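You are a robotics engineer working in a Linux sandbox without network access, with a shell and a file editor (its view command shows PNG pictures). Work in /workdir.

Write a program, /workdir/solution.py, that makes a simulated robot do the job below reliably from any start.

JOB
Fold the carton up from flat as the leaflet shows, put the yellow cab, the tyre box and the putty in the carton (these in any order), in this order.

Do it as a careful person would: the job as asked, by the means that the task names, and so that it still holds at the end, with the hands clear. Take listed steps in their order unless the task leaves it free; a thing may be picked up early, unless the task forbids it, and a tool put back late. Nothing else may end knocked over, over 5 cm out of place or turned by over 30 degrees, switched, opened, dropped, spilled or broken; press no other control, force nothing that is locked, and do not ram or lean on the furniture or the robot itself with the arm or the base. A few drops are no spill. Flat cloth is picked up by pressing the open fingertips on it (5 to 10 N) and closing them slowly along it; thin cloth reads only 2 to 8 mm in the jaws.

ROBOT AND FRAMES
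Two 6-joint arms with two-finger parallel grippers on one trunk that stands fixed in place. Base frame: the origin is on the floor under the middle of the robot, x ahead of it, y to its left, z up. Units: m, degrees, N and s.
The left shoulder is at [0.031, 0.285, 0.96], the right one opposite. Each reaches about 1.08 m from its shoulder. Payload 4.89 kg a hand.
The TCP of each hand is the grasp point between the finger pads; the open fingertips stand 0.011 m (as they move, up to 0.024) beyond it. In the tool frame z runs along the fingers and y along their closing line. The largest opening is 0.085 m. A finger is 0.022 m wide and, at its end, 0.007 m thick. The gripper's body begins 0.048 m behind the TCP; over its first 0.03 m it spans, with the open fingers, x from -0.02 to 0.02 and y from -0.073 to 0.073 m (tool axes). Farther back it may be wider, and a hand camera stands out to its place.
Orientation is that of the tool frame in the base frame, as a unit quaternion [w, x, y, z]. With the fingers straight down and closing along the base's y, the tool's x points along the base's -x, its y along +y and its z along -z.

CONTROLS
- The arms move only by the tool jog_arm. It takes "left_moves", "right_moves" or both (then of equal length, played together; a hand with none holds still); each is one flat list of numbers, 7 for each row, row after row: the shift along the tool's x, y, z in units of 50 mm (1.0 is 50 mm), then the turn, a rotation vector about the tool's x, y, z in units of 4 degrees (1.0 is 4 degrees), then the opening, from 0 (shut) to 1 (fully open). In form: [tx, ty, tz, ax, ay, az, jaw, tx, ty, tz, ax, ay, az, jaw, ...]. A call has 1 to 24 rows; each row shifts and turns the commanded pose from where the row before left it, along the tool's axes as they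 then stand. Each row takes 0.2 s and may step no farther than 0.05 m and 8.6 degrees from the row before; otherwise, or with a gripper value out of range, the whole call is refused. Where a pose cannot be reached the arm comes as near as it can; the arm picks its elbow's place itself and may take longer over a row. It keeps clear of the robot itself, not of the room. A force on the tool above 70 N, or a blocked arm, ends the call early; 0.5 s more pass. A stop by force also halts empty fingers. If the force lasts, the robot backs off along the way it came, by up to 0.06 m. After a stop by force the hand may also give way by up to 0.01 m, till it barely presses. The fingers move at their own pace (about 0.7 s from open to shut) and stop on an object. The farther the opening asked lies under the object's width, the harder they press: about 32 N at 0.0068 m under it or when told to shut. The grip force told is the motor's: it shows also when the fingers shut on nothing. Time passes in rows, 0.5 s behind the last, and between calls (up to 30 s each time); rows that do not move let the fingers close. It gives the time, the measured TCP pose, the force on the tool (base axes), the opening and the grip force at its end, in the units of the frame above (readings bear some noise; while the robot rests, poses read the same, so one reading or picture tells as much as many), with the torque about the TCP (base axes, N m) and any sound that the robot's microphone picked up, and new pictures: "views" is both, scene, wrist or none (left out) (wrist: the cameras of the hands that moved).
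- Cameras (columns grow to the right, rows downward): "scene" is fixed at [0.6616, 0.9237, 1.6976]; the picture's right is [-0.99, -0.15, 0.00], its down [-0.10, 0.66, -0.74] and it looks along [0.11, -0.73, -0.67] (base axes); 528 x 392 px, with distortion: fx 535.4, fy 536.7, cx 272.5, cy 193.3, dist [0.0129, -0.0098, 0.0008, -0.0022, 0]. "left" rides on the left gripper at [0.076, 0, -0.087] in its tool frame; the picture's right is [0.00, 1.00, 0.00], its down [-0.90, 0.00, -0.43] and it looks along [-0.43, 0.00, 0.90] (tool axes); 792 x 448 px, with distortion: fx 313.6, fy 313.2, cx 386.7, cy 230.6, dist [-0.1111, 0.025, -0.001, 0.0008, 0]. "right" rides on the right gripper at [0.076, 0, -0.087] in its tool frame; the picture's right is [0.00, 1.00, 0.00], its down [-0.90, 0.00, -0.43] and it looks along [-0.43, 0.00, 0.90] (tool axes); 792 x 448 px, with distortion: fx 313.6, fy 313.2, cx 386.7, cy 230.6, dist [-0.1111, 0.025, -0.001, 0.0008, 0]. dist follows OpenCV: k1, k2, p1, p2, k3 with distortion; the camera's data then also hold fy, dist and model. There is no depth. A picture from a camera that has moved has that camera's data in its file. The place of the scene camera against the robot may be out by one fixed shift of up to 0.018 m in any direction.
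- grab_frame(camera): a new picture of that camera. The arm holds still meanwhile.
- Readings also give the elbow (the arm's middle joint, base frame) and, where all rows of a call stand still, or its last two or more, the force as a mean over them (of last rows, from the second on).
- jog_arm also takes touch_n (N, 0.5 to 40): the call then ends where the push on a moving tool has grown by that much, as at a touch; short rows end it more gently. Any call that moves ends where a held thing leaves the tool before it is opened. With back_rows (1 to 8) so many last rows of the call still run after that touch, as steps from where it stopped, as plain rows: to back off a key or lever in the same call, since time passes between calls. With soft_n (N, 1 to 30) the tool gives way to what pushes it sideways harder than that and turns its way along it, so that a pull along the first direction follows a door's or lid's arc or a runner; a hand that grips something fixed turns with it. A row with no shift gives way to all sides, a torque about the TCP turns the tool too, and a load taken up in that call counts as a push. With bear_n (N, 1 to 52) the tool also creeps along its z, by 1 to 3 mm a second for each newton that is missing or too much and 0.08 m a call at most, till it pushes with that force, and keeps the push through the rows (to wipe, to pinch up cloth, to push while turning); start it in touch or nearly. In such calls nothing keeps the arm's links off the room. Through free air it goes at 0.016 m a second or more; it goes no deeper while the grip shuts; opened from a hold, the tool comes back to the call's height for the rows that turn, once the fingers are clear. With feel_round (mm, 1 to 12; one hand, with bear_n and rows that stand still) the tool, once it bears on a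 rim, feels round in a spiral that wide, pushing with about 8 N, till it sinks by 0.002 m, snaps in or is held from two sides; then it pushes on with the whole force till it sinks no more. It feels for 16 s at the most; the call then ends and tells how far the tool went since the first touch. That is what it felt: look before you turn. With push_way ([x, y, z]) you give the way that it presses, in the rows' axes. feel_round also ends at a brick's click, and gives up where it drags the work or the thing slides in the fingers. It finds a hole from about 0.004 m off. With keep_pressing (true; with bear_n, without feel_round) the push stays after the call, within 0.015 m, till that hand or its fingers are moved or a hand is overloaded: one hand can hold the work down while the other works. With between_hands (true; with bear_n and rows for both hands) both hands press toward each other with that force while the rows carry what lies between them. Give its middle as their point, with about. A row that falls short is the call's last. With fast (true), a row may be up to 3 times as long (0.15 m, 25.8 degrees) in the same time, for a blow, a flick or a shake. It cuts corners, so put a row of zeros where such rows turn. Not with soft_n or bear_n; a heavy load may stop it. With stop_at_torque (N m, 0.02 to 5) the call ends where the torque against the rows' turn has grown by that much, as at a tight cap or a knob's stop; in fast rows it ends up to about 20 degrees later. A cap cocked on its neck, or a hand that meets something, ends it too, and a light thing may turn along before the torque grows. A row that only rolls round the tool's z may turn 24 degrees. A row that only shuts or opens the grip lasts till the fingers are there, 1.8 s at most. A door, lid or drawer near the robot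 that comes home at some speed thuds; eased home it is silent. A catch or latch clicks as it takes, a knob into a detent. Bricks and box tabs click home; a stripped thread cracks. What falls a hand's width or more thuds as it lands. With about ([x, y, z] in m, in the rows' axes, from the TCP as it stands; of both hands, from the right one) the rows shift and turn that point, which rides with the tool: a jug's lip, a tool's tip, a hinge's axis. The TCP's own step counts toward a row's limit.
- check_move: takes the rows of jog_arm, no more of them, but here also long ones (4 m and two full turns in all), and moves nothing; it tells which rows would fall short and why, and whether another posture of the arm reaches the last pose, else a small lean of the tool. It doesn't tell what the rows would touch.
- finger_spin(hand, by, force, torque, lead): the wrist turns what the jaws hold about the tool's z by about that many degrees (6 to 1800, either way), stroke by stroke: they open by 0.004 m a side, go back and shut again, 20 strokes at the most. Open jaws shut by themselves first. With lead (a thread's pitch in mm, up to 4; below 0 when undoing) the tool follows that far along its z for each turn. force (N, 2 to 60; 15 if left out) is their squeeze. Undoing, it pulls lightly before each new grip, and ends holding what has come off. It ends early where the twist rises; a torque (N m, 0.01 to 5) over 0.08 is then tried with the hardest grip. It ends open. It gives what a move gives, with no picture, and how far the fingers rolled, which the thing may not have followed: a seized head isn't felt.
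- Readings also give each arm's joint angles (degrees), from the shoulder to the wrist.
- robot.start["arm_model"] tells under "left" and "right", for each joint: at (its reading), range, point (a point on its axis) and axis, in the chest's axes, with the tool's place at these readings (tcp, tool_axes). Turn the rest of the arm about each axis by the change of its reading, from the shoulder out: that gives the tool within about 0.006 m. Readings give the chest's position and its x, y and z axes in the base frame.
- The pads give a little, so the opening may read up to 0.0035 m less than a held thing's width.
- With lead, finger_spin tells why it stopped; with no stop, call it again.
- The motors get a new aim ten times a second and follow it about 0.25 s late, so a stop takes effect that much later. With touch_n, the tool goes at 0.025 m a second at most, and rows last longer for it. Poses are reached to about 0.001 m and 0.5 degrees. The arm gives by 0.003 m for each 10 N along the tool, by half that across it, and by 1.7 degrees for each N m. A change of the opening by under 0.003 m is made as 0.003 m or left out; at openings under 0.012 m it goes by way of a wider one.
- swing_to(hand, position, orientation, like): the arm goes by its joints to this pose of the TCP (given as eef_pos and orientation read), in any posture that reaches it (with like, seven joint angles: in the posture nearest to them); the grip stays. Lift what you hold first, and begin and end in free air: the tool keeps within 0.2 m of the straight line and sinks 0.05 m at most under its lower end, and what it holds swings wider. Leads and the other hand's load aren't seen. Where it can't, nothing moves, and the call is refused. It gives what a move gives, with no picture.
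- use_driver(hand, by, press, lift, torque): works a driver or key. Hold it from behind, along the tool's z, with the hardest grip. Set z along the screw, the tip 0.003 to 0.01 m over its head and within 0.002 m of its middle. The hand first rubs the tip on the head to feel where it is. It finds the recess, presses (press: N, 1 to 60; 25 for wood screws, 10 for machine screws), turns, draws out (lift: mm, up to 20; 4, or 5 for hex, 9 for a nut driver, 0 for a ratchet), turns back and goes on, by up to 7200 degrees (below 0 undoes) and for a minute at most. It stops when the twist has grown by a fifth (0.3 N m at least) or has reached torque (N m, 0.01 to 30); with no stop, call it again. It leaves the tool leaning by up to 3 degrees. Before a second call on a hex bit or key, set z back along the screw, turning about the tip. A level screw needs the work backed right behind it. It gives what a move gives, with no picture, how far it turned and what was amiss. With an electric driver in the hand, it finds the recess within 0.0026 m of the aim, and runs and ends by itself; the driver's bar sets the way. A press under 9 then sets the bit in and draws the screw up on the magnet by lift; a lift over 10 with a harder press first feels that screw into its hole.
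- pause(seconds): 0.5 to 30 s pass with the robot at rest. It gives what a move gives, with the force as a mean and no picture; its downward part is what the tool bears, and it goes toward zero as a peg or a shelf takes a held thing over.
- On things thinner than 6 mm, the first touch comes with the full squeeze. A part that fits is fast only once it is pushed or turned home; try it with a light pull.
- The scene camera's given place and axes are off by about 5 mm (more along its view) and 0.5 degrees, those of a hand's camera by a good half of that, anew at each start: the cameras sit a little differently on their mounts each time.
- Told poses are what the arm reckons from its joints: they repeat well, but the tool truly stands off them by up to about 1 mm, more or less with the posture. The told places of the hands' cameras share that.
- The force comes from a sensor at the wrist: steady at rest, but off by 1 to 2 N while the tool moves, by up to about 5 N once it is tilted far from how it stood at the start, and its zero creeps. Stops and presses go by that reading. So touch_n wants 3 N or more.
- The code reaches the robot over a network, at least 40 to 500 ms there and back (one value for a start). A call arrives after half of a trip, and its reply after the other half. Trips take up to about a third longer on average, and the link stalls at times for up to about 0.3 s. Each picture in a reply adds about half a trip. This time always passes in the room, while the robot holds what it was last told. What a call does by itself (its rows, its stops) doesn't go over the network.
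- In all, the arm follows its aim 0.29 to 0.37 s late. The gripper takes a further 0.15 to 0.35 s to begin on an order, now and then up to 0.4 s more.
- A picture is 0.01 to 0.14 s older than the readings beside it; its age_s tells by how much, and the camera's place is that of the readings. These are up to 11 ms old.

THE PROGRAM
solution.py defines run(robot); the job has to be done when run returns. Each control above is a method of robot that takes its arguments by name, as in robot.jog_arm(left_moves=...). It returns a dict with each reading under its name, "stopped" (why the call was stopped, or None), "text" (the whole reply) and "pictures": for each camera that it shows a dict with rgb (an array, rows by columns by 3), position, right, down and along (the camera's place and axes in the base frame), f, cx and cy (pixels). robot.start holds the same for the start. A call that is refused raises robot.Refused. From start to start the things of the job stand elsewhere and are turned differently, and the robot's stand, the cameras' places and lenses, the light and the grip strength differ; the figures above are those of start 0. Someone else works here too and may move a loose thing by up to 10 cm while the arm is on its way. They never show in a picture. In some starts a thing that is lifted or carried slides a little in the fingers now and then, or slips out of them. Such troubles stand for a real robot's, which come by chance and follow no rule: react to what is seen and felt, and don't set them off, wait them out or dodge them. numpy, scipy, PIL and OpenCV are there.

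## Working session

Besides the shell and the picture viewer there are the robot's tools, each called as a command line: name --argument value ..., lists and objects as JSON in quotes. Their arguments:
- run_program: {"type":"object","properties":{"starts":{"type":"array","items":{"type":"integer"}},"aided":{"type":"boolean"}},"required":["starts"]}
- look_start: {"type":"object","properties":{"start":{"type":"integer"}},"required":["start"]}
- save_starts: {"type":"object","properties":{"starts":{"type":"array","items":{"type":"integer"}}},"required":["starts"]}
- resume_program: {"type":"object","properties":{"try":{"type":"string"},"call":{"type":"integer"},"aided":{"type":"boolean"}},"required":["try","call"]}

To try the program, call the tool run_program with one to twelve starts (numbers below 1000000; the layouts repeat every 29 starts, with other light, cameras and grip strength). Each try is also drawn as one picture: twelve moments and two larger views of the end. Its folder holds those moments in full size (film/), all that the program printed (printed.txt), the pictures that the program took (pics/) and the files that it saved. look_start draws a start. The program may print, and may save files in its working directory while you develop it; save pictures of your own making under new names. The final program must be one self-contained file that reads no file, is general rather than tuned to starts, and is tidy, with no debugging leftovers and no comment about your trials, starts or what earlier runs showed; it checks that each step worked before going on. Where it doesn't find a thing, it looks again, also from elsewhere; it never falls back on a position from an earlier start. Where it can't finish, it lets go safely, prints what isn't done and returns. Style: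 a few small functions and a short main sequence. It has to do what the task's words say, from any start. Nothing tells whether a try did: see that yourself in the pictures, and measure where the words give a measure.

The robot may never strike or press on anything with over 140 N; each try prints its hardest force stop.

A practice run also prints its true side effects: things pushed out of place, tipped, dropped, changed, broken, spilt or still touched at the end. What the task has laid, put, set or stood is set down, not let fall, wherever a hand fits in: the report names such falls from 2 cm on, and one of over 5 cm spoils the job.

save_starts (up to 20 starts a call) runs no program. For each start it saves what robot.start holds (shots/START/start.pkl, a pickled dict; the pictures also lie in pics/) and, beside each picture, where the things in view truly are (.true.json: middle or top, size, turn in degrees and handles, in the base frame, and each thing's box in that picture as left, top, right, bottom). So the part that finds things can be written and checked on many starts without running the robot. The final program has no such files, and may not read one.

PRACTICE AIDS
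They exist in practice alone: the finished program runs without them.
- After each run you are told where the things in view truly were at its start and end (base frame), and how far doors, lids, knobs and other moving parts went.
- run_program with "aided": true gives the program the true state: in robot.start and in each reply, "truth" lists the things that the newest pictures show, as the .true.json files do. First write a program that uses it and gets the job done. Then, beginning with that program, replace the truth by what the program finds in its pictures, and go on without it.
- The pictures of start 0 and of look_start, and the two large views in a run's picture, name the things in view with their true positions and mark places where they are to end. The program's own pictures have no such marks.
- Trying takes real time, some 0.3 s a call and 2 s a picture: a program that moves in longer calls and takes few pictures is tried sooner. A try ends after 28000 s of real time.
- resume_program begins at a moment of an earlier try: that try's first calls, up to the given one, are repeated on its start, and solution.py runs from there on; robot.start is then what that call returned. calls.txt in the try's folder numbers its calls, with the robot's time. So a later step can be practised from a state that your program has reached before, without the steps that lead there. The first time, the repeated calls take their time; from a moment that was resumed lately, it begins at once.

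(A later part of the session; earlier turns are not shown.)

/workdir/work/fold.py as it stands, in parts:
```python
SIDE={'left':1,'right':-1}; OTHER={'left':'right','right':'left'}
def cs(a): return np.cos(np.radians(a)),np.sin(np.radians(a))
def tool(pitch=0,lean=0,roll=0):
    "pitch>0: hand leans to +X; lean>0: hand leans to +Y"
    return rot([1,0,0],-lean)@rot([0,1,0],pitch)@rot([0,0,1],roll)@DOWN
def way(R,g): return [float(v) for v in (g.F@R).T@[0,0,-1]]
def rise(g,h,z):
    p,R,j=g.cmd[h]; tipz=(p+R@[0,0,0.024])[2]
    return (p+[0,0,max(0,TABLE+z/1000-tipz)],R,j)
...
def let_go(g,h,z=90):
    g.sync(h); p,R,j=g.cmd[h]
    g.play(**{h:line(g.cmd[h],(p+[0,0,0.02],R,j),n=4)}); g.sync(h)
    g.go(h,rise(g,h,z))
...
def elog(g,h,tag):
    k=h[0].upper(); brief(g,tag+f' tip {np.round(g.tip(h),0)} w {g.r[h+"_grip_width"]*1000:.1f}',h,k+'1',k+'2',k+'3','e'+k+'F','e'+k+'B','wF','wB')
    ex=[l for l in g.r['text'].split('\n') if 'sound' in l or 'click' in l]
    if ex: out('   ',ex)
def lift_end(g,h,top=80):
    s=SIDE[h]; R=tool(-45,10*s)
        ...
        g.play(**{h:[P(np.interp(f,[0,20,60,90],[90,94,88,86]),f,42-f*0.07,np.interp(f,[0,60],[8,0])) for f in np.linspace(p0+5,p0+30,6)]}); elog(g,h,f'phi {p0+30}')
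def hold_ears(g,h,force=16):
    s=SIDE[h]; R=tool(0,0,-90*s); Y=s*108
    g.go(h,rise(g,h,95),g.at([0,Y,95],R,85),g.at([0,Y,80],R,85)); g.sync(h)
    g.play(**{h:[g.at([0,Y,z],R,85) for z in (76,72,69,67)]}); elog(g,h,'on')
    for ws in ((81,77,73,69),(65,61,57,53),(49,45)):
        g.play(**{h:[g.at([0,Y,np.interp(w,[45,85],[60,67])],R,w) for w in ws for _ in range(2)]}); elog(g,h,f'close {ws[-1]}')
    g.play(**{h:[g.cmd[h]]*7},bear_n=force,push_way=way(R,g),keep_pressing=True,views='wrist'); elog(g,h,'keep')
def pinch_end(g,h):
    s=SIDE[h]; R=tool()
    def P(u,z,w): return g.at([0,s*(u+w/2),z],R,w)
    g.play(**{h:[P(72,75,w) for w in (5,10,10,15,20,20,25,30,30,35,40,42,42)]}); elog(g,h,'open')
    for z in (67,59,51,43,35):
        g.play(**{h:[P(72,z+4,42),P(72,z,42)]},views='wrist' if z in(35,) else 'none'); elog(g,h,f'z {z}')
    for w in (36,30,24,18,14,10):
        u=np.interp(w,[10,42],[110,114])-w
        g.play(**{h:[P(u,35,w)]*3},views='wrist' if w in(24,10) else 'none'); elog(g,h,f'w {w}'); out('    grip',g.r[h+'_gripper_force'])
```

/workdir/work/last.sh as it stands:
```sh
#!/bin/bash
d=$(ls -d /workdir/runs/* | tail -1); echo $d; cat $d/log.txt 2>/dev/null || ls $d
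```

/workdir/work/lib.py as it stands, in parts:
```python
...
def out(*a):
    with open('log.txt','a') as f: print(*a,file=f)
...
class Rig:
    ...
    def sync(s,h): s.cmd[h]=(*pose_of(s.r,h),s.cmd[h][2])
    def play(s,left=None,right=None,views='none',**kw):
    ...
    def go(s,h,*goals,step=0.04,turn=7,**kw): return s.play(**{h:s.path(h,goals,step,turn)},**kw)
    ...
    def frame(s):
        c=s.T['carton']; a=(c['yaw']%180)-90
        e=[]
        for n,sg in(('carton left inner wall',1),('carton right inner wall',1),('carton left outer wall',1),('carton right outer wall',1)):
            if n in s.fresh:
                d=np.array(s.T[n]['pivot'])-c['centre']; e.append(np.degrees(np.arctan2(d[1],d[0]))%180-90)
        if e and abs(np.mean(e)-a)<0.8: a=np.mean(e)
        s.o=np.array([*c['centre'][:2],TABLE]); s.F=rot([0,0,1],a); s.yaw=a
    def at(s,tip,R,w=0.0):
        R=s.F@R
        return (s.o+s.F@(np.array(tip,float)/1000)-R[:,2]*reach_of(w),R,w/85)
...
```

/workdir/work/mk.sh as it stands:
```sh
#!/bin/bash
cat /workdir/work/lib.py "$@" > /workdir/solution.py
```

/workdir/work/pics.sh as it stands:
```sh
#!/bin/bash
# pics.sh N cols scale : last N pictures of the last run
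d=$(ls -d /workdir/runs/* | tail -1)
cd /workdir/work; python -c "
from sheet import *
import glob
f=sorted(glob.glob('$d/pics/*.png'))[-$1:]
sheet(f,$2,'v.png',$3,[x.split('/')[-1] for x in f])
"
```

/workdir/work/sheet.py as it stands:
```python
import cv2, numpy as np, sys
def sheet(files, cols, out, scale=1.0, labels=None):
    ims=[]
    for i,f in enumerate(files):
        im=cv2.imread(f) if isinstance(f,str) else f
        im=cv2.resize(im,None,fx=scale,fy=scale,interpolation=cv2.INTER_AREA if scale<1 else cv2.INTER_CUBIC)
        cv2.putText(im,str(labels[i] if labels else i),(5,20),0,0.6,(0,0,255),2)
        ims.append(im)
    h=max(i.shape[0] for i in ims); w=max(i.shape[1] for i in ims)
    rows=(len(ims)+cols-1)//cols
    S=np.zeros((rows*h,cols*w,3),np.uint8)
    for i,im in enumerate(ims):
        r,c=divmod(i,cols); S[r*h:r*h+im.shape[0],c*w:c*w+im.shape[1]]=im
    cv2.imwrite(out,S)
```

View /workdir/work/v.png

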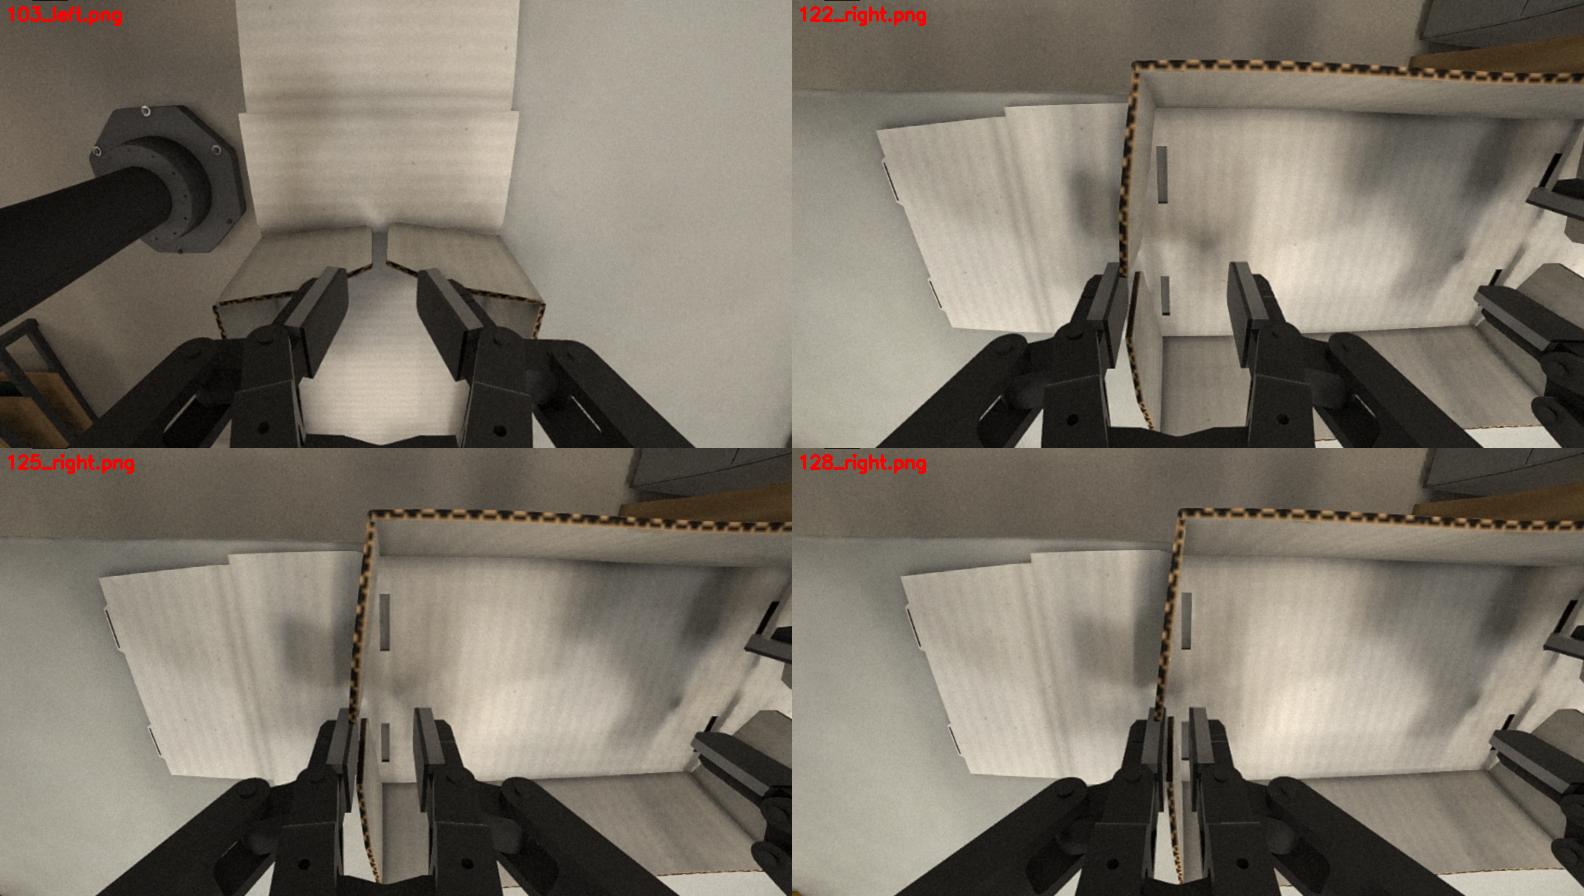

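```bash
cd /workdir/runs; for r in 007 008 009 010 011; do echo == $r; cut -c1-170 ${r}_start9/log.txt | head -60; done | head -150
```

```text
== 007
[1] bear t=23.7 | R tip [ 20.1 -49.6   6. ] F [-2.9 -8.9 23.2] w 0.0
      C [0. 0. 1.] yaw 0 tilt 0 L1=0 L2=0 R1=0 R2=-0 R3=-0 eLB=0 eLF=0 eRB=0 eRF=0 wB=0 wF=0
[-136.2354   49.5479    0.4957]
[3] low t=30.1 | L tip [-92.6  49.5  -7.9] F [-0.9 -0.1  0.2] w 85.0 STOP stopped in row 7 (left hand): the force on the tool changed 
      C [0. 0. 1.] yaw 0 tilt 0 L1=0 L2=0 L3=-0 R1=0 R2=-0 R3=-0 eLF=0 eRB=0 eRF=0 wB=0 wF=0
[-128.938    49.269     0.5957]
[4] preload t=32.8 | L tip [-85.3  49.2  -7.8] F [-2.1  1.   0.4] w 85.0 | R tip [ 20.1 -49.5   5.7] F [-0.5 -8.1 22.7] w 0.0
      C [0. 0. 1.] yaw 0 tilt 0 L1=0 L2=0 L3=-0 R1=0 R3=-0 eLB=0 eLF=0 eRB=0 eRF=0 wB=0 wF=0
[-127.4049   49.5068    5.3359]
[5] lift 0 t=35.2 | L tip [-83.7  49.3  -3. ] F [-4.1  1.1 -2.4] w 85.0 | R tip [ 20.5 -49.2   5.6] F [ 0.1 -7.8 22.8] w 0.0
      C [1. 1. 1.] yaw -1 tilt 0 L1=0 L2=0 L3=-0 R1=0 R3=-0 eLB=0 eLF=0 eRB=0 eRF=0 wB=0 wF=4
[-115.4624   49.0154   12.3795]
[6] lift 1 t=37.4 | L tip [-71.9  49.3   3.8] F [-0.9  0.1 -0.7] w 85.0 | R tip [ 20.7 -48.9   5.9] F [-0.1 -7.8 23. ] w 0.0
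      C [1. 1. 1.] yaw -1 tilt 0 L1=0 L2=0 L3=-0 R1=0 R3=-0 eLB=0 eLF=0 eRB=0 eRF=0 wB=0 wF=1
[-108.0559   48.9607   18.8154]
[7] lift 2 t=39.8 | L tip [-64.4  48.9  10.3] F [-0.2  0.  -1.1] w 85.0 | R tip [ 20.7 -48.9   5.9] F [ 0.2 -7.7 22.6] w 0.0
      C [1. 1. 1.] yaw -1 tilt 0 L1=0 L2=0 L3=-0 R1=0 R3=-0 eLB=0 eLF=0 eRB=0 eRF=0 wB=0 wF=1
[-100.4526   48.7619   25.5154]
[8] lift 3 t=42.0 | L tip [-56.8  48.7  17. ] F [-1.  -0.  -0.9] w 85.0 | R tip [ 20.7 -48.8   5.9] F [ 0.1 -7.5 22.7] w 0.0
      C [1. 1. 1.] yaw -1 tilt 0 L1=0 L2=0 L3=-0 R1=0 R3=-0 eLB=0 eLF=0 eRB=0 eRF=0 wB=0 wF=1
[-95.5566  48.5405  31.2154]
[9] lift 4 t=44.3 | L tip [-51.9  48.5  22.7] F [-0.9  0.3 -1.3] w 85.0 | R tip [ 20.7 -48.8   5.9] F [ 0.3 -7.3 22.7] w 0.0
      C [1. 1. 1.] yaw -1 tilt 0 L1=0 L2=0 L3=-0 R1=0 R3=-0 eLB=0 eLF=0 eRB=0 eRF=0 wB=0 wF=1
== 008
[2] drag t=29.5 | L tip [-264.9   39.5   54.1] F [-0.1 -0.7 -1.5] w 0.0 | R tip [-47.1 -48.8   6.2] F [ 8.5 -2.  16.2] w 0.0
      C [-59.   3.   1.] yaw -3 tilt 0 L1=0 L2=0 R1=0 R2=0 R3=0 eLB=0 eLF=0 eRB=0 eRF=0 wB=0 wF=0
[3] under: F [-2.1 -0.6 -2.3] wF=0.1 C [0. 0. 1.] yaw 0 tilt 0
[4] a-12: F [-1.5 -0.6 -3.5] wF=5.0 eLF=0.0 eRF=0.0 C [0. 0. 1.] yaw 0 tilt 0
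[5] a-8: F [-1.2 -1.6 -4.6] wF=7.3 eLF=0.0 eRF=0.0 C [-1.  0.  1.] yaw 0 tilt 0
[6] a-4: F [-1.7 -0.7 -4.6] wF=10.0 eLF=0.0 eRF=0.0 C [-1.  0.  2.] yaw 0 tilt 0
[7] a0: F [-2.3 -0.7 -5.6] wF=12.8 eLF=0.0 eRF=0.0 C [-1.  0.  2.] yaw 0 tilt 0
[8] a5: F [-2.1 -0.9 -6.1] wF=15.5 eLF=0.0 eRF=0.0 C [-1.  0.  2.] yaw 0 tilt 0
[9] a10: F [-1.6 -1.1 -6.2] wF=19.8 eLF=0.0 eRF=0.0 C [-1.  0.  2.] yaw 0 tilt 0
[10] a20: F [-1.7 -0.3 -6.4] wF=27.6 eLF=0.0 eRF=0.0 C [-1.  0.  2.] yaw 0 tilt 0
[11] a30: F [-3.6  0.  -5. ] wF=36.1 eLF=0.0 eRF=0.0 C [-1.  0.  2.] yaw 0 tilt 0
[12] a45: F [-3.4 -0.8 -4.6] wF=47.8 eLF=0.0 eRF=0.0 C [0. 0. 2.] yaw -1 tilt 0
[13] a60: F [-4.7  0.3 -3.3] wF=60.7 eLF=0.0 eRF=0.0 C [0. 0. 1.] yaw -1 tilt 0
[14] a75: F [-3.9 -0.5 -4.7] wF=74.1 eLF=0.0 eRF=0.0 C [0. 0. 2.] yaw -1 tilt 0
[15] a90: F [-3.8 -1.9 -3.1] wF=87.2 eLF=0.0 eRF=0.0 C [0. 0. 1.] yaw -1 tilt 0
[16] a75: F [-2.1  0.4 -2.1] wF=74.2 eLF=0.0 eRF=0.0 C [0. 0. 1.] yaw -1 tilt 0
[17] a60: F [-1.  -1.7 -2.2] wF=60.6 eLF=0.0 eRF=0.0 C [0. 0. 1.] yaw -1 tilt 0
[18] a45: F [-0.1 -0.7 -1.3] wF=48.2 eLF=0.0 eRF=0.0 C [0. 0. 1.] yaw -1 tilt 0
[19] a30: F [-0.7 -0.6 -1.1] wF=44.0 eLF=0.0 eRF=0.0 C [0. 0. 1.] yaw -1 tilt 0
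[20] a90: F [-4.3 -2.9 -1.9] wF=87.0 eLF=0.0 eRF=0.0 C [0. 1. 1.] yaw -1 tilt 0
[21] a105: F [-4.4 -1.  -0.5] wF=101.5 eLF=0.0 eRF=0.0 C [0. 1. 1.] yaw -1 tilt 0
[22] a120: F [-3.6 -2.1  0.9] wF=116.4 eLF=0.0 eRF=0.0 C [0. 1. 1.] yaw -1 tilt 0
[23] a105: F [-2.   0.2 -0.7] wF=102.2 eLF=0.0 eRF=0.0 C [0. 1. 1.] yaw -1 tilt 0
[24] a90: F [-1.4 -1.1 -2.5] wF=87.5 eLF=0.0 eRF=0.0 C [0. 1. 1.] yaw -1 tilt 0
[25] a75: F [-1.4 -1.1 -1.4] wF=74.3 eLF=0.0 eRF=0.0 C [0. 1. 1.] yaw -1 tilt 0
[26] a60: F [-0.5 -1.2 -1.9] wF=61.4 eLF=0.0 eRF=0.0 C [0. 1. 1.] yaw -1 tilt 0
== 009
[1] free: F [-0.4 -0.1 -1.4] wF=61.4 C [0. 0. 1.] yaw 0 tilt 0
[3] hold: F [-7.7 -3.  22.7] wF=61.3 C [2. 0. 1.] yaw 0 tilt 0
[4] a120: F [-4.1 -1.4  1.8] wF=111.9 eLF=0.0 eRF=0.0 C [5. 1. 1.] yaw -1 tilt 0
[5] a135: F [-4.1 -2.   3.6] wF=126.5 eLF=0.0 eRF=0.0 C [6. 1. 1.] yaw -2 tilt 0
[6] a30: F [-0.4 -0.4 -0.8] wF=68.4 eLF=0.0 eRF=0.0 C [6. 1. 1.] yaw -2 tilt 0
[7] a150: F [-6.1 -0.4  9.2] wF=139.6 eLF=-9.3 eRF=-9.3 C [6. 1. 1.] yaw -2 tilt 0
[8] a30: F [-0.1 -0.9 -1.5] wF=76.0 eLF=-1.0 eRF=-1.0 C [6. 1. 1.] yaw -2 tilt 0
[8] pause: F [-0.4 -0.7 -1.4] wF=76.0 C [7. 2. 1.] yaw -2 tilt 0
[10] a165: F [-3.8 -2.2 12.4] wF=156.4 eLF=-62.1 eRF=-62.1 C [7. 2. 1.] yaw -2 tilt 0
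[12] a30: F [-0.3 -0.6 -1.4] wF=86.5 eLF=-29.4 eRF=-29.4 C [7. 2. 1.] yaw -2 tilt 0
[14] a175: F [-9.  -0.8 25. ] wF=161.2 eLF=-77.7 eRF=-77.7 C [7. 2. 1.] yaw -2 tilt 0
[14] pause: F [-8.6 -1.  24.9] wF=161.2 C [7. 2. 1.] yaw -2 tilt 0
[16] a30: F [-0.5 -0.5 -1.8] wF=96.5 eLF=-44.9 eRF=-44.9 C [7. 2. 1.] yaw -2 tilt 0
[16] pause: F [-0.5 -0.6 -1.7] wF=96.5 C [7. 2. 1.] yaw -2 tilt 0
== 010
[1] free: F [-1.  -1.1 -1.2] wF=61.4 C [0. 0. 1.] yaw 0 tilt 0
[3] hold: F [-7.  -3.1 21.1] wF=61.2 C [2. 0. 1.] yaw 0 tilt 0
[4] a138: F [-3.5 -1.5  3. ] wF=128.8 eLF=0.0 eRF=0.0 C [6. 2. 1.] yaw -2 tilt 0
[5] a60: F [-0.6 -0.8 -1.5] wF=68.3 eLF=0.0 eRF=0.0 C [6. 2. 1.] yaw -2 tilt 0
[6] a138: F [-4.2 -1.4  3. ] wF=129.4 eLF=0.0 eRF=0.0 C [6. 2. 1.] yaw -2 tilt 0
[7] a60: F [-0.5 -0.7 -1.6] wF=71.8 eLF=0.0 eRF=0.0 C [6. 2. 1.] yaw -2 tilt 0
[8] a138: F [-3.5 -1.2  3.3] wF=129.3 eLF=0.0 eRF=0.0 C [7. 2. 1.] yaw -2 tilt 0
[8] pause: F [-3.5 -1.3  3.1] wF=129.3 C [7. 2. 1.] yaw -2 tilt 0
[9] a60: F [-0.9 -0.7 -1.5] wF=76.1 eLF=0.0 eRF=0.0 C [7. 2. 1.] yaw -2 tilt 0
[10] a138: F [-4.8 -1.8  2.3] wF=128.9 eLF=0.0 eRF=0.0 C [7. 2. 1.] yaw -2 tilt 0
[10] pause: F [-4.3 -1.3  2.5] wF=128.9 C [7. 2. 1.] yaw -2 tilt 0
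[11] a60: F [-0.4 -0.2 -0.8] wF=76.1 eLF=0.0 eRF=0.0 C [7. 2. 1.] yaw -2 tilt 0
[12] a138: F [-3.8 -1.5  3. ] wF=128.8 eLF=0.0 eRF=0.0 C [7. 2. 1.] yaw -3 tilt 0
[12] pause: F [-3.4 -0.6  3. ] wF=128.8 C [8. 2. 1.] yaw -3 tilt 0
[13] a70: F [-0.5 -0.2 -1.2] wF=76.1 eLF=0.0 eRF=0.0 C [8. 2. 1.] yaw -3 tilt 0
== 011
pre tip [ 0.2 -0.2 10.2] T [-0.01, -0.14, 0.02]
[1] pre: F [-0.9  0.3 -0.5]  C [0. 0. 1.] yaw 0 tilt 0
touch tip [-0.   0.   2.8] T [-0.05, -0.12, 0.0]
[2] touch: F [-0.9  0.4  0.8]  C [-0. -1.  1.] yaw 0 tilt 0 STOP stopped in row 5 (left hand): the force on the tool changed by as much as was as
bear tip [-0.  -0.1  2.5] T [0.0, -0.08, 0.0]
[3] bear: F [-3.3  1.6  8.2]  C [-0. -1.  1.] yaw 0 tilt 0
y60 tip [ 0.5 57.9  2.3] T [-0.4, -0.14, 0.01]
[4] y60: F [-1.  -2.8  9.2]  C [ 1. 48.  1.] yaw -1 tilt 0
x-40 tip [-38.   61.6   2.3] T [-0.15, -0.06, 0.04]
[5] x-40: F [3.  0.3 7.3]  C [-36.  52.   1.] yaw 0 tilt 0
rot-30 tip [-40.8  60.8   2. ] T [0.03, -0.18, 0.24]
[6] rot-30: F [-1.1  1.9  8.3]  C [-35.  52.   1.] yaw -1 tilt 0
rot0 light tip [-40.8  59.2   2.8] T [0.11, -0.08, -0.08]
[7] rot0 light: F [0.8 0.3 3.8]  C [-38.  53.   1.] yaw 0 tilt 0
[9] hold: F [ -5.1 -13.6  32.2]  C [-38.  54.   1.] yaw 1 tilt 0
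slide tip [-40.6  71.8   1.6] T [-0.37, -0.19, -0.02]
[10] slide: F [-2.  -5.4  9.1]  C [-37.  55.   1.] yaw 1 tilt 0
slide tip [-40.2  89.6   2.7] T [-0.44, -0.12, 0.02]
[11] slide: F [-1.1 -5.5 10.3]  C [-37.  56.   1.] yaw 1 tilt 0
```

```bash
cd /workdir/work; python - <<'EOF'
s=open('fold.py').read()
a=s.index("def hold_ears"); b=s.index("def pinch_end")
s=s[:a]+'''def hold_ears(g,h,force=12):
    s=SIDE[h]; R=tool(0,0,-90*s); Y=s*108; o=OTHER[h]
    g.go(h,rise(g,h,95),g.at([0,Y,95],R,85),g.at([0,Y,80],R,85)); g.sync(h); elog(g,o,'free')
    g.play(**{h:[g.at([0,Y,z],R,85) for z in (76,72,69,66)]}); elog(g,h,'on')
    for ws in ((81,77,73,69),(65,61,57,53)):
        g.play(**{h:[g.at([0,Y,np.interp(w,[53,85],[57,66])],R,w) for w in ws for _ in range(2)]}); elog(g,h,f'close {ws[-1]}')
    g.play(**{h:[g.cmd[h]]*7},bear_n=force,push_way=way(R,g),keep_pressing=True,views='wrist'); elog(g,h,'keep'); elog(g,o,'other')
'''+s[b:]
open('fold.py','w').write(s)
EOF
cat > e1.py <<'EOF'
def run(robot):
    g=Rig(robot); g.frame()
    h='right'; o=OTHER[h]; s=SIDE[h]
    g.cmd[o]=(*g.cmd[o][:2],60/85)
    let_go(g,o,20)
    hold_ears(g,o); g.frame()
    pinch_end(g,h)
EOF
./mk.sh fold.py e1.py
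```

```text
(no output)
```

resume_program --try "015_start9" --call 80 --aided true

```text
start 9: the program ran to its end; ended at 272 s after 19 calls; force stops 0; side effects: spares left front ear is still touched; spares left back ear is still touched; spares right side is still touched; spares right inner is still touched; picture: runs/019_start9/film.png
truly, at the start (base frame, m): carton middle [0.761, 0.04, 0.741], turned -85.0 degrees; yellow cab middle [0.935, -0.376, 0.767], turned 93.0 degrees; carton inside top [0.765, 0.04, 0.743], turned -85.0 degrees; tyre box middle [0.698, -0.318, 0.758], turned -69.0 degrees; putty middle [0.895, -0.157, 0.759], turned 13.0 degrees; carton left front ear middle [0.653, 0.166, 0.741], turned to 0.0 degrees (shut 90.0, open 0.0); carton front wall middle [0.663, 0.031, 0.741], turned to 0.0 degrees (shut 90.0, open 0.0); carton right front ear middle [0.676, -0.103, 0.741], turned to 0.0 degrees (shut 90.0, open 0.0); carton right inner wall middle [0.778, -0.169, 0.741], turned to 0.0 degrees (shut 90.0, open 0.0); carton left wall top middle [0.747, 0.214, 0.741], turned to 0.0 degrees (shut 90.0, open 0.0); carton left outer wall middle [0.749, 0.179, 0.741], turned to 0.0 degrees (shut 90.0, open 0.0); carton left inner wall middle [0.744, 0.248, 0.741], turned to 0.0 degrees (shut 90.0, open 0.0); carton right wall top middle [0.775, -0.135, 0.741], turned to 0.0 degrees (shut 90.0, open 0.0); carton right outer wall middle [0.772, -0.1, 0.741], turned to 0.0 degrees (shut 90.0, open 0.0)
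truly, at the end (base frame, m): carton middle [0.653, 0.067, 0.742], turned -89.0 degrees; yellow cab middle [0.935, -0.376, 0.767], turned 93.0 degrees; carton inside top [0.657, 0.067, 0.744], turned -89.0 degrees; tyre box middle [0.698, -0.318, 0.758], turned -69.0 degrees; putty middle [0.895, -0.157, 0.759], turned 13.0 degrees; carton right wall top middle [0.654, -0.038, 0.807], turned to 74.5 degrees (shut 90.0, open 0.0); carton right inner wall middle [0.654, -0.03, 0.778], turned to 97.7 degrees (shut 90.0, open 0.0); carton right outer wall middle [0.654, -0.041, 0.775], turned to 89.3 degrees (shut 90.0, open 0.0); carton right front ear middle [0.619, -0.038, 0.773], turned to 89.6 degrees (shut 90.0, open 0.0); carton left back ear middle [0.687, 0.178, 0.771], turned to 81.1 degrees (shut 90.0, open 0.0); carton left front ear middle [0.615, 0.176, 0.771], turned to 82.2 degrees (shut 90.0, open 0.0); carton left outer wall middle [0.65, 0.207, 0.742], turned to 1.1 degrees (shut 90.0, open 0.0); carton left wall top middle [0.65, 0.242, 0.742], turned to 0.1 degrees (shut 90.0, open 0.0); carton left inner wall middle [0.649, 0.276, 0.742], turned to -0.0 degrees (shut 90.0, open 0.0); carton back wall middle [0.719, 0.069, 0.774], turned to 91.2 degrees (shut 90.0, open 0.0); carton front wall middle [0.587, 0.067, 0.774], turned to 91.2 degrees (shut 90.0, open 0.0)
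truly, parts that move: carton left front ear turns from 90 (shut) to 0 (open) degrees: 0 at the start, 0 to 83.8 on the way, 82.2 at the end; carton front wall turns from 90 (shut) to 0 (open) degrees: 0 at the start, 0 to 92 on the way, 91.2 at the end; carton right front ear turns from 90 (shut) to 0 (open) degrees: 0 at the start, 0 to 105.7 on the way, 89.6 at the end; carton right inner wall turns from 90 (shut) to 0 (open) degrees: 0 at the start, 0 to 97.7 on the way, 97.7 at the end; carton left wall top turns from 90 (shut) to 0 (open) degrees: 0 at the start, 0 to 0.1 on the way, 0.1 at the end; carton left outer wall turns from 90 (shut) to 0 (open) degrees: 0 at the start, 0 to 1.1 on the way, 1.1 at the end; carton left inner wall turns from 90 (shut) to 0 (open) degrees: 0 at the start, 0 to 0 on the way, -0 at the end; carton right wall top turns from 90 (shut) to 0 (open) degrees: 0 at the start, 0 to 79.3 on the way, 74.5 at the end
```

```bash
cd /workdir/work; ./last.sh; ./pics.sh 4 2 1.0
```

```text
/workdir/runs/019_start9
[3] free tip [ -0. -72.  77.] w 0.0: F [-0.2 -0.3  3.4] R1=93.6 R2=38.5 R3=33.7 eRF=101.9 eRB=102.4 wF=72.1 wB=73.5 C [0. 0. 1.] yaw 0 tilt 0
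[4] on tip [  0. 108.  68.] w 85.0: F [-1.   1.3  3.9] L1=0.0 L2=0.1 L3=-0.0 eLF=83.6 eLB=82.2 wF=None wB=73.4 C [0. 0. 1.] yaw 0 tilt 0
[5] close 69 tip [  1. 108.  65.] w 69.4: F [-0.8  0.7  6.6] L1=0.0 L2=0.1 L3=None eLF=83.7 eLB=82.2 wF=80.1 wB=79.9 C [0. 0. 1.] yaw 0 tilt 0
[6] close 53 tip [  0. 108.  60.] w 52.6: F [0. 0. 6.] L1=0.0 L2=0.1 L3=None eLF=83.8 eLB=82.3 wF=87.6 wB=88.3 C [0. 0. 1.] yaw 0 tilt 0
[7] keep tip [  1. 108.  57.] w 55.4: F [ 1.3  0.3 10. ] L1=0.0 L2=0.1 L3=None eLF=83.8 eLB=82.3 wF=92.0 wB=92.0 C [0. 0. 1.] yaw 0 tilt 0
[7] other tip [ -0. -72.  77.] w 0.0: F [-0.  -0.9  2.2] R1=90.4 R2=44.3 R3=32.6 eRF=90.0 eRB=90.0 wF=92.0 wB=92.0 C [0. 0. 1.] yaw 0 tilt 0
[8] open tip [  0. -94.  75.] w 43.7: F [0.7 0.5 2.5] R1=88.6 R2=50.5 R3=31.3 eRF=90.0 eRB=90.0 wF=None wB=92.0 C [0. 0. 1.] yaw 0 tilt 0
[9] z 67 tip [  0. -93.  67.] w 43.7: F [0.3 1.1 3.1] R1=87.8 R2=60.8 R3=32.5 eRF=90.0 eRB=90.0 wF=None wB=92.0 C [0. 0. 1.] yaw 0 tilt 0
[10] z 59 tip [ -0. -93.  60.] w 43.7: F [0.4 0.8 4.7] R1=87.7 R2=68.1 R3=35.1 eRF=89.5 eRB=89.5 wF=91.6 wB=91.6 C [0. 0. 1.] yaw 0 tilt 0
[11] z 51 tip [ -0. -94.  51.] w 43.7: F [0.1 0.1 4.2] R1=87.9 R2=78.8 R3=37.2 eRF=89.5 eRB=89.5 wF=91.3 wB=91.3 C [0. 0. 1.] yaw 0 tilt 0
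[12] z 43 tip [  0. -93.  43.] w 43.7: F [-0.1  0.8  3.9] R1=87.9 R2=79.0 R3=48.0 eRF=89.5 eRB=89.5 wF=91.3 wB=91.3 C [0. 0. 1.] yaw 0 tilt 0
[13] z 35 tip [ -1. -93.  36.] w 43.7: F [-0.3  1.3  3.4] R1=87.9 R2=79.0 R3=56.2 eRF=None eRB=89.5 wF=91.3 wB=91.3 C [0. 0. 1.] yaw 0 tilt 0
[14] w 36 tip [ -1. -94.  34.] w 37.1: F [0.  3.6 1.3] R1=87.8 R2=79.0 R3=62.0 eRF=None eRB=89.5 wF=91.3 wB=91.3 C [0. 0. 1.] yaw 0 tilt 0
    grip 1.0
[15] w 30 tip [ -0. -97.  33.] w 30.8: F [-0.7  3.9  0.6] R1=87.7 R2=79.3 R3=68.1 eRF=None eRB=89.5 wF=91.3 wB=91.3 C [0. 0. 1.] yaw 0 tilt 0
    grip 1.6
[16] w 24 tip [ -1. -99.  34.] w 25.0: F [0.7 4.5 0.2] R1=88.2 R2=78.1 R3=76.2 eRF=None eRB=89.5 wF=91.3 wB=91.3 C [0. 0. 1.] yaw 0 tilt 0
    grip 2.1
[17] w 18 tip [  -1. -101.   33.] w 19.1: F [-0.6  3.8  0.3] R1=88.7 R2=76.3 R3=86.4 eRF=None eRB=89.6 wF=91.3 wB=91.3 C [-1.  0.  2.] yaw 0 tilt 0
    grip 2.8
[18] w 14 tip [  -1. -103.   33.] w 14.8: F [1.  1.9 0.1] R1=89.2 R2=76.2 R3=94.4 eRF=None eRB=89.6 wF=91.2 wB=91.2 C [-1. -1.  2.] yaw 0 tilt 0 STOP stopped in row 3 (right hand): the held thing left the tool; the commanded pose 
    grip 1.5
[19] w 10 tip [  -0. -104.   35.] w 13.7: F [-0.7  5.1 -0.3] R1=89.3 R2=74.5 R3=97.6 eRF=89.6 eRB=89.6 wF=None wB=91.2 C [-0. -2.  2.] yaw 0 tilt 1
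    grip 9.2
```

View /workdir/work/v.png

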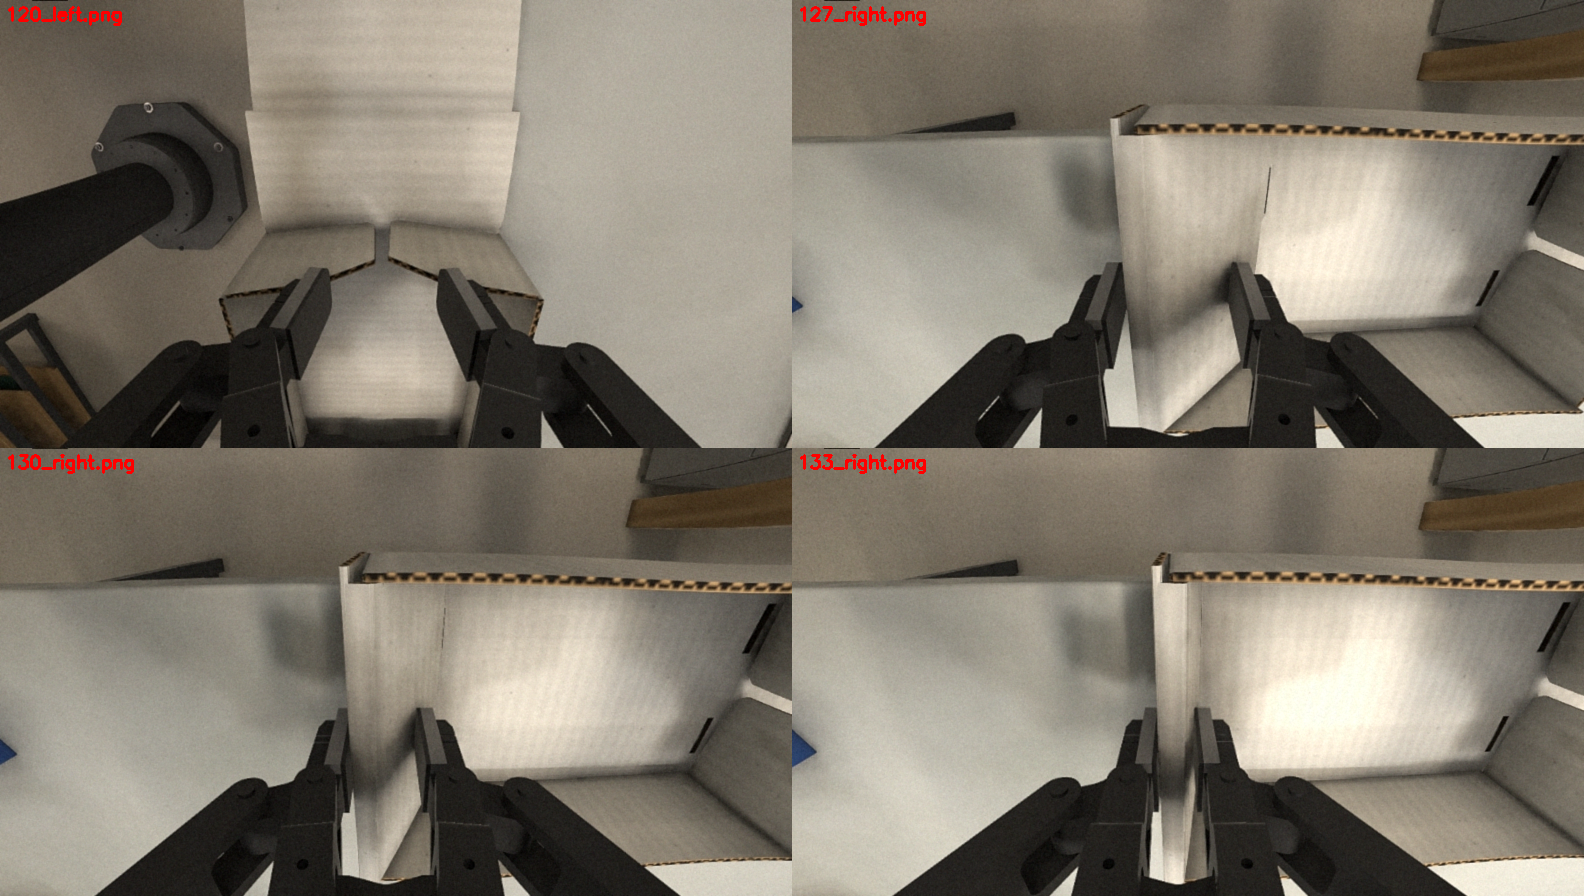

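```bash
cd /workdir/work; cat > e1.py <<'EOF'
def run(robot):
    g=Rig(robot); g.frame()
    h='right'; o=OTHER[h]; s=SIDE[h]; R=tool()
    g.cmd[o]=(*g.cmd[o][:2],53/85)
    for w,z in ((7,35),(4,35),(4,33),(4,31)):
        g.play(**{h:[g.at([0,s*104.5,z],R,w)]*4}); elog(g,h,f'w {w}'); out('    grip',g.r[h+'_gripper_force'])
        out([l for l in g.r['text'].split('\n') if not l.startswith(('left','right','chest','truth'))])
    g.play(**{h:[g.at([0,s*104.5,33],R,30)]*4},views='wrist'); elog(g,h,f'open')
    g.go(h,g.at([0,s*104.5,90],R,30),g.at([0,s*50,100],R,30),views='wrist'); elog(g,h,f'up')
    let_go(g,o); g.play(left=[g.cmd['left']],right=[g.cmd['right']],views='both'); elog(g,h,'free')
EOF
./mk.sh fold.py e1.py
```

```text
(no output)
```

resume_program --try "019_start9" --call 99 --aided true

```text
start 9: the program ran to its end; ended at 289 s after 9 calls; force stops 0; side effects: none; picture: runs/020_start9/film.png
truly, at the start (base frame, m): carton middle [0.761, 0.04, 0.741], turned -85.0 degrees; yellow cab middle [0.935, -0.376, 0.767], turned 93.0 degrees; carton inside top [0.765, 0.04, 0.743], turned -85.0 degrees; tyre box middle [0.698, -0.318, 0.758], turned -69.0 degrees; putty middle [0.895, -0.157, 0.759], turned 13.0 degrees; carton left front ear middle [0.653, 0.166, 0.741], turned to 0.0 degrees (shut 90.0, open 0.0); carton front wall middle [0.663, 0.031, 0.741], turned to 0.0 degrees (shut 90.0, open 0.0); carton right front ear middle [0.676, -0.103, 0.741], turned to 0.0 degrees (shut 90.0, open 0.0); carton right inner wall middle [0.778, -0.169, 0.741], turned to 0.0 degrees (shut 90.0, open 0.0); carton left wall top middle [0.747, 0.214, 0.741], turned to 0.0 degrees (shut 90.0, open 0.0); carton left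 outer wall middle [0.749, 0.179, 0.741], turned to 0.0 degrees (shut 90.0, open 0.0); carton left inner wall middle [0.744, 0.248, 0.741], turned to 0.0 degrees (shut 90.0, open 0.0); carton right wall top middle [0.775, -0.135, 0.741], turned to 0.0 degrees (shut 90.0, open 0.0); carton right outer wall middle [0.772, -0.1, 0.741], turned to 0.0 degrees (shut 90.0, open 0.0)
truly, at the end (base frame, m): carton middle [0.652, 0.065, 0.741], turned -89.0 degrees; yellow cab middle [0.935, -0.376, 0.767], turned 93.0 degrees; carton inside top [0.656, 0.065, 0.743], turned -89.0 degrees; tyre box middle [0.698, -0.318, 0.758], turned -69.0 degrees; putty middle [0.895, -0.157, 0.759], turned 13.0 degrees; carton right inner wall middle [0.655, -0.05, 0.807], turned to 65.2 degrees (shut 90.0, open 0.0); carton left back ear middle [0.693, 0.178, 0.776], turned to 77.0 degrees (shut 90.0, open 0.0); carton left front ear middle [0.606, 0.175, 0.777], turned to 78.1 degrees (shut 90.0, open 0.0); carton right back ear middle [0.697, -0.043, 0.777], turned to 81.9 degrees (shut 90.0, open 0.0); carton right front ear middle [0.611, -0.044, 0.777], turned to 82.7 degrees (shut 90.0, open 0.0); carton left outer wall middle [0.65, 0.205, 0.742], turned to 0.8 degrees (shut 90.0, open 0.0); carton right wall top middle [0.655, -0.08, 0.796], turned to 45.3 degrees (shut 90.0, open 0.0); carton right outer wall middle [0.655, -0.062, 0.767], turned to 53.3 degrees (shut 90.0, open 0.0); carton back wall middle [0.725, 0.067, 0.773], turned to 79.7 degrees (shut 90.0, open 0.0); carton left wall top middle [0.649, 0.24, 0.742], turned to 0.1 degrees (shut 90.0, open 0.0); carton front wall middle [0.579, 0.064, 0.772], turned to 78.1 degrees (shut 90.0, open 0.0)
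truly, parts that move: carton left front ear turns from 90 (shut) to 0 (open) degrees: 0 at the start, 0 to 83.8 on the way, 78.1 at the end; carton front wall turns from 90 (shut) to 0 (open) degrees: 0 at the start, 0 to 92 on the way, 78.1 at the end; carton right front ear turns from 90 (shut) to 0 (open) degrees: 0 at the start, 0 to 105.7 on the way, 82.7 at the end; carton right inner wall turns from 90 (shut) to 0 (open) degrees: 0 at the start, 0 to 111 on the way, 65.2 at the end; carton left wall top turns from 90 (shut) to 0 (open) degrees: 0 at the start, 0 to 0.1 on the way, 0.1 at the end; carton left outer wall turns from 90 (shut) to 0 (open) degrees: 0 at the start, 0 to 1.2 on the way, 0.8 at the end; carton left inner wall turns from 90 (shut) to 0 (open) degrees: 0 at the start, 0 to 0 on the way, -0 at the end; carton right wall top turns from 90 (shut) to 0 (open) degrees: 0 at the start, 0 to 79.3 on the way, 45.3 at the end
```

```bash
cd /workdir/work; ./last.sh; ./pics.sh 5 2 1.0
```

```text
/workdir/runs/020_start9
[1] w 7 tip [  -1. -104.   35.] w 13.7: F [-0.6  6.1 -0.3] R1=89.4 R2=73.8 R3=98.9 eRF=89.6 eRB=89.6 wF=None wB=91.2 C [-1. -1.  2.] yaw 0 tilt 0
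    grip 13.2
['clock: 273.3']
[2] w 4 tip [   0. -106.   35.] w 9.7: F [-2.4  2.   0.1] R1=90.0 R2=69.1 R3=110.9 eRF=89.6 eRB=89.6 wF=None wB=91.3 C [-0. -2.  2.] yaw 0 tilt 0
    grip 18.5
['clock: 275.9']
[3] w 4 tip [   0. -106.   33.] w 9.7: F [-0.9 -0.7  1. ] R1=90.0 R2=69.0 R3=111.0 eRF=89.6 eRB=89.6 wF=None wB=91.4 C [-1. -2.  2.] yaw 0 tilt 0
    grip 17.5
['clock: 277.7']
[4] w 4 tip [   0. -106.   33.] w 9.7: F [-3.  -2.4  4.3] R1=90.0 R2=69.0 R3=111.0 eRF=89.7 eRB=89.7 wF=None wB=91.4 C [-0. -2.  1.] yaw 0 tilt 0
    grip 18.8
['clock: 279.5']
[5] open tip [   0. -106.   33.] w 30.8: F [-0.3  1.5  0.7] R1=88.9 R2=65.6 R3=93.9 eRF=89.6 eRB=89.6 wF=91.4 wB=None C [-0. -2.  2.] yaw 0 tilt 0
[6] up tip [ -0. -51. 100.] w 30.4: F [-0.6  0.6  0.3] R1=87.6 R2=59.3 R3=81.2 eRF=89.5 eRB=89.5 wF=91.4 wB=91.5 C [-1. -2.  3.] yaw 0 tilt 1
[9] free tip [  0. -51. 100.] w 30.4: F [-0.4  0.1  0.3] R1=53.3 R2=45.3 R3=65.2 eRF=82.7 eRB=81.9 wF=78.1 wB=79.7 C [-1. -2.  1.] yaw 0 tilt 0
```

View /workdir/work/v.png

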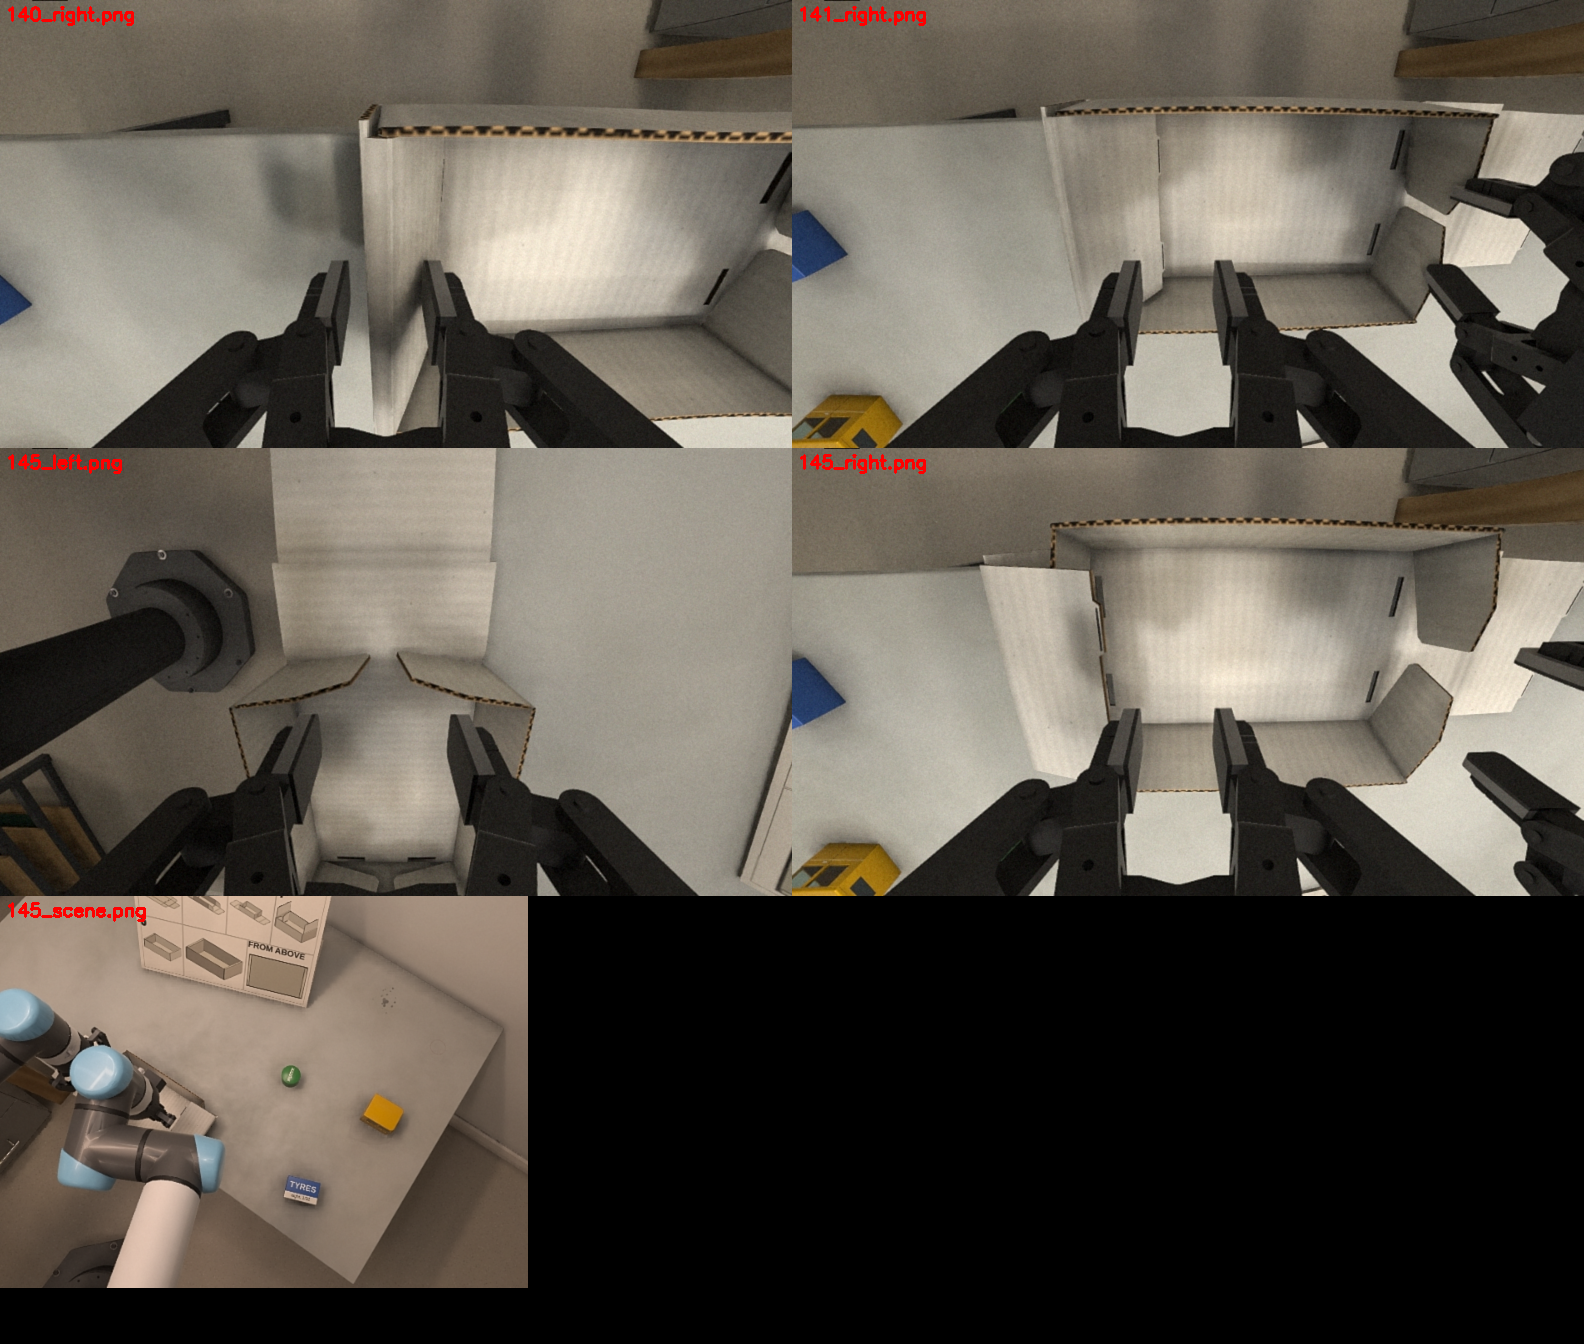

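```bash
cd /workdir/work; python - <<'EOF'
s=open('fold.py').read()
s=s.replace("""    ex=[l for l in g.r['text'].split('\\n') if 'sound' in l or 'click' in l]
""","""    ex=[l for l in g.r['text'].split('\\n') if not l.startswith(('left','right','chest','truth','clock','stopped'))]
""")
s+='''def inner(g,s,u,z,lean,w):
    "pose with the pad-side tip edge of the inner finger at (u,z)"
    R=tool(0,-s*lean); c,sn=cs(lean)
    return g.at([0,s*(u+c*w/2),z+sn*w/2],R,w)
'''
open('fold.py','w').write(s)
EOF
cat > e1.py <<'EOF'
def run(robot):
    g=Rig(robot); g.frame()
    h='right'; o=OTHER[h]; s=SIDE[h]
    g.cmd[o]=(*g.cmd[o][:2],53/85); g.cmd[h]=(*g.cmd[h][:2],42/85)
    for u,z,lean in ((77,29,3),(83,24,6),(89,20,9),(94,17,10),(98,15,10),(100,13,10),(101.5,11,10),(103,9,10),(104,7,10)):
        g.go(h,inner(g,s,u,z,lean,42),step=0.003); elog(g,h,f'u {u}')
    robot.grab_frame(camera=h)
    g.go(h,inner(g,s,80,12,10,42),step=0.005,views='wrist'); elog(g,h,f'back')
EOF
./mk.sh fold.py e1.py
```

```text
(no output)
```

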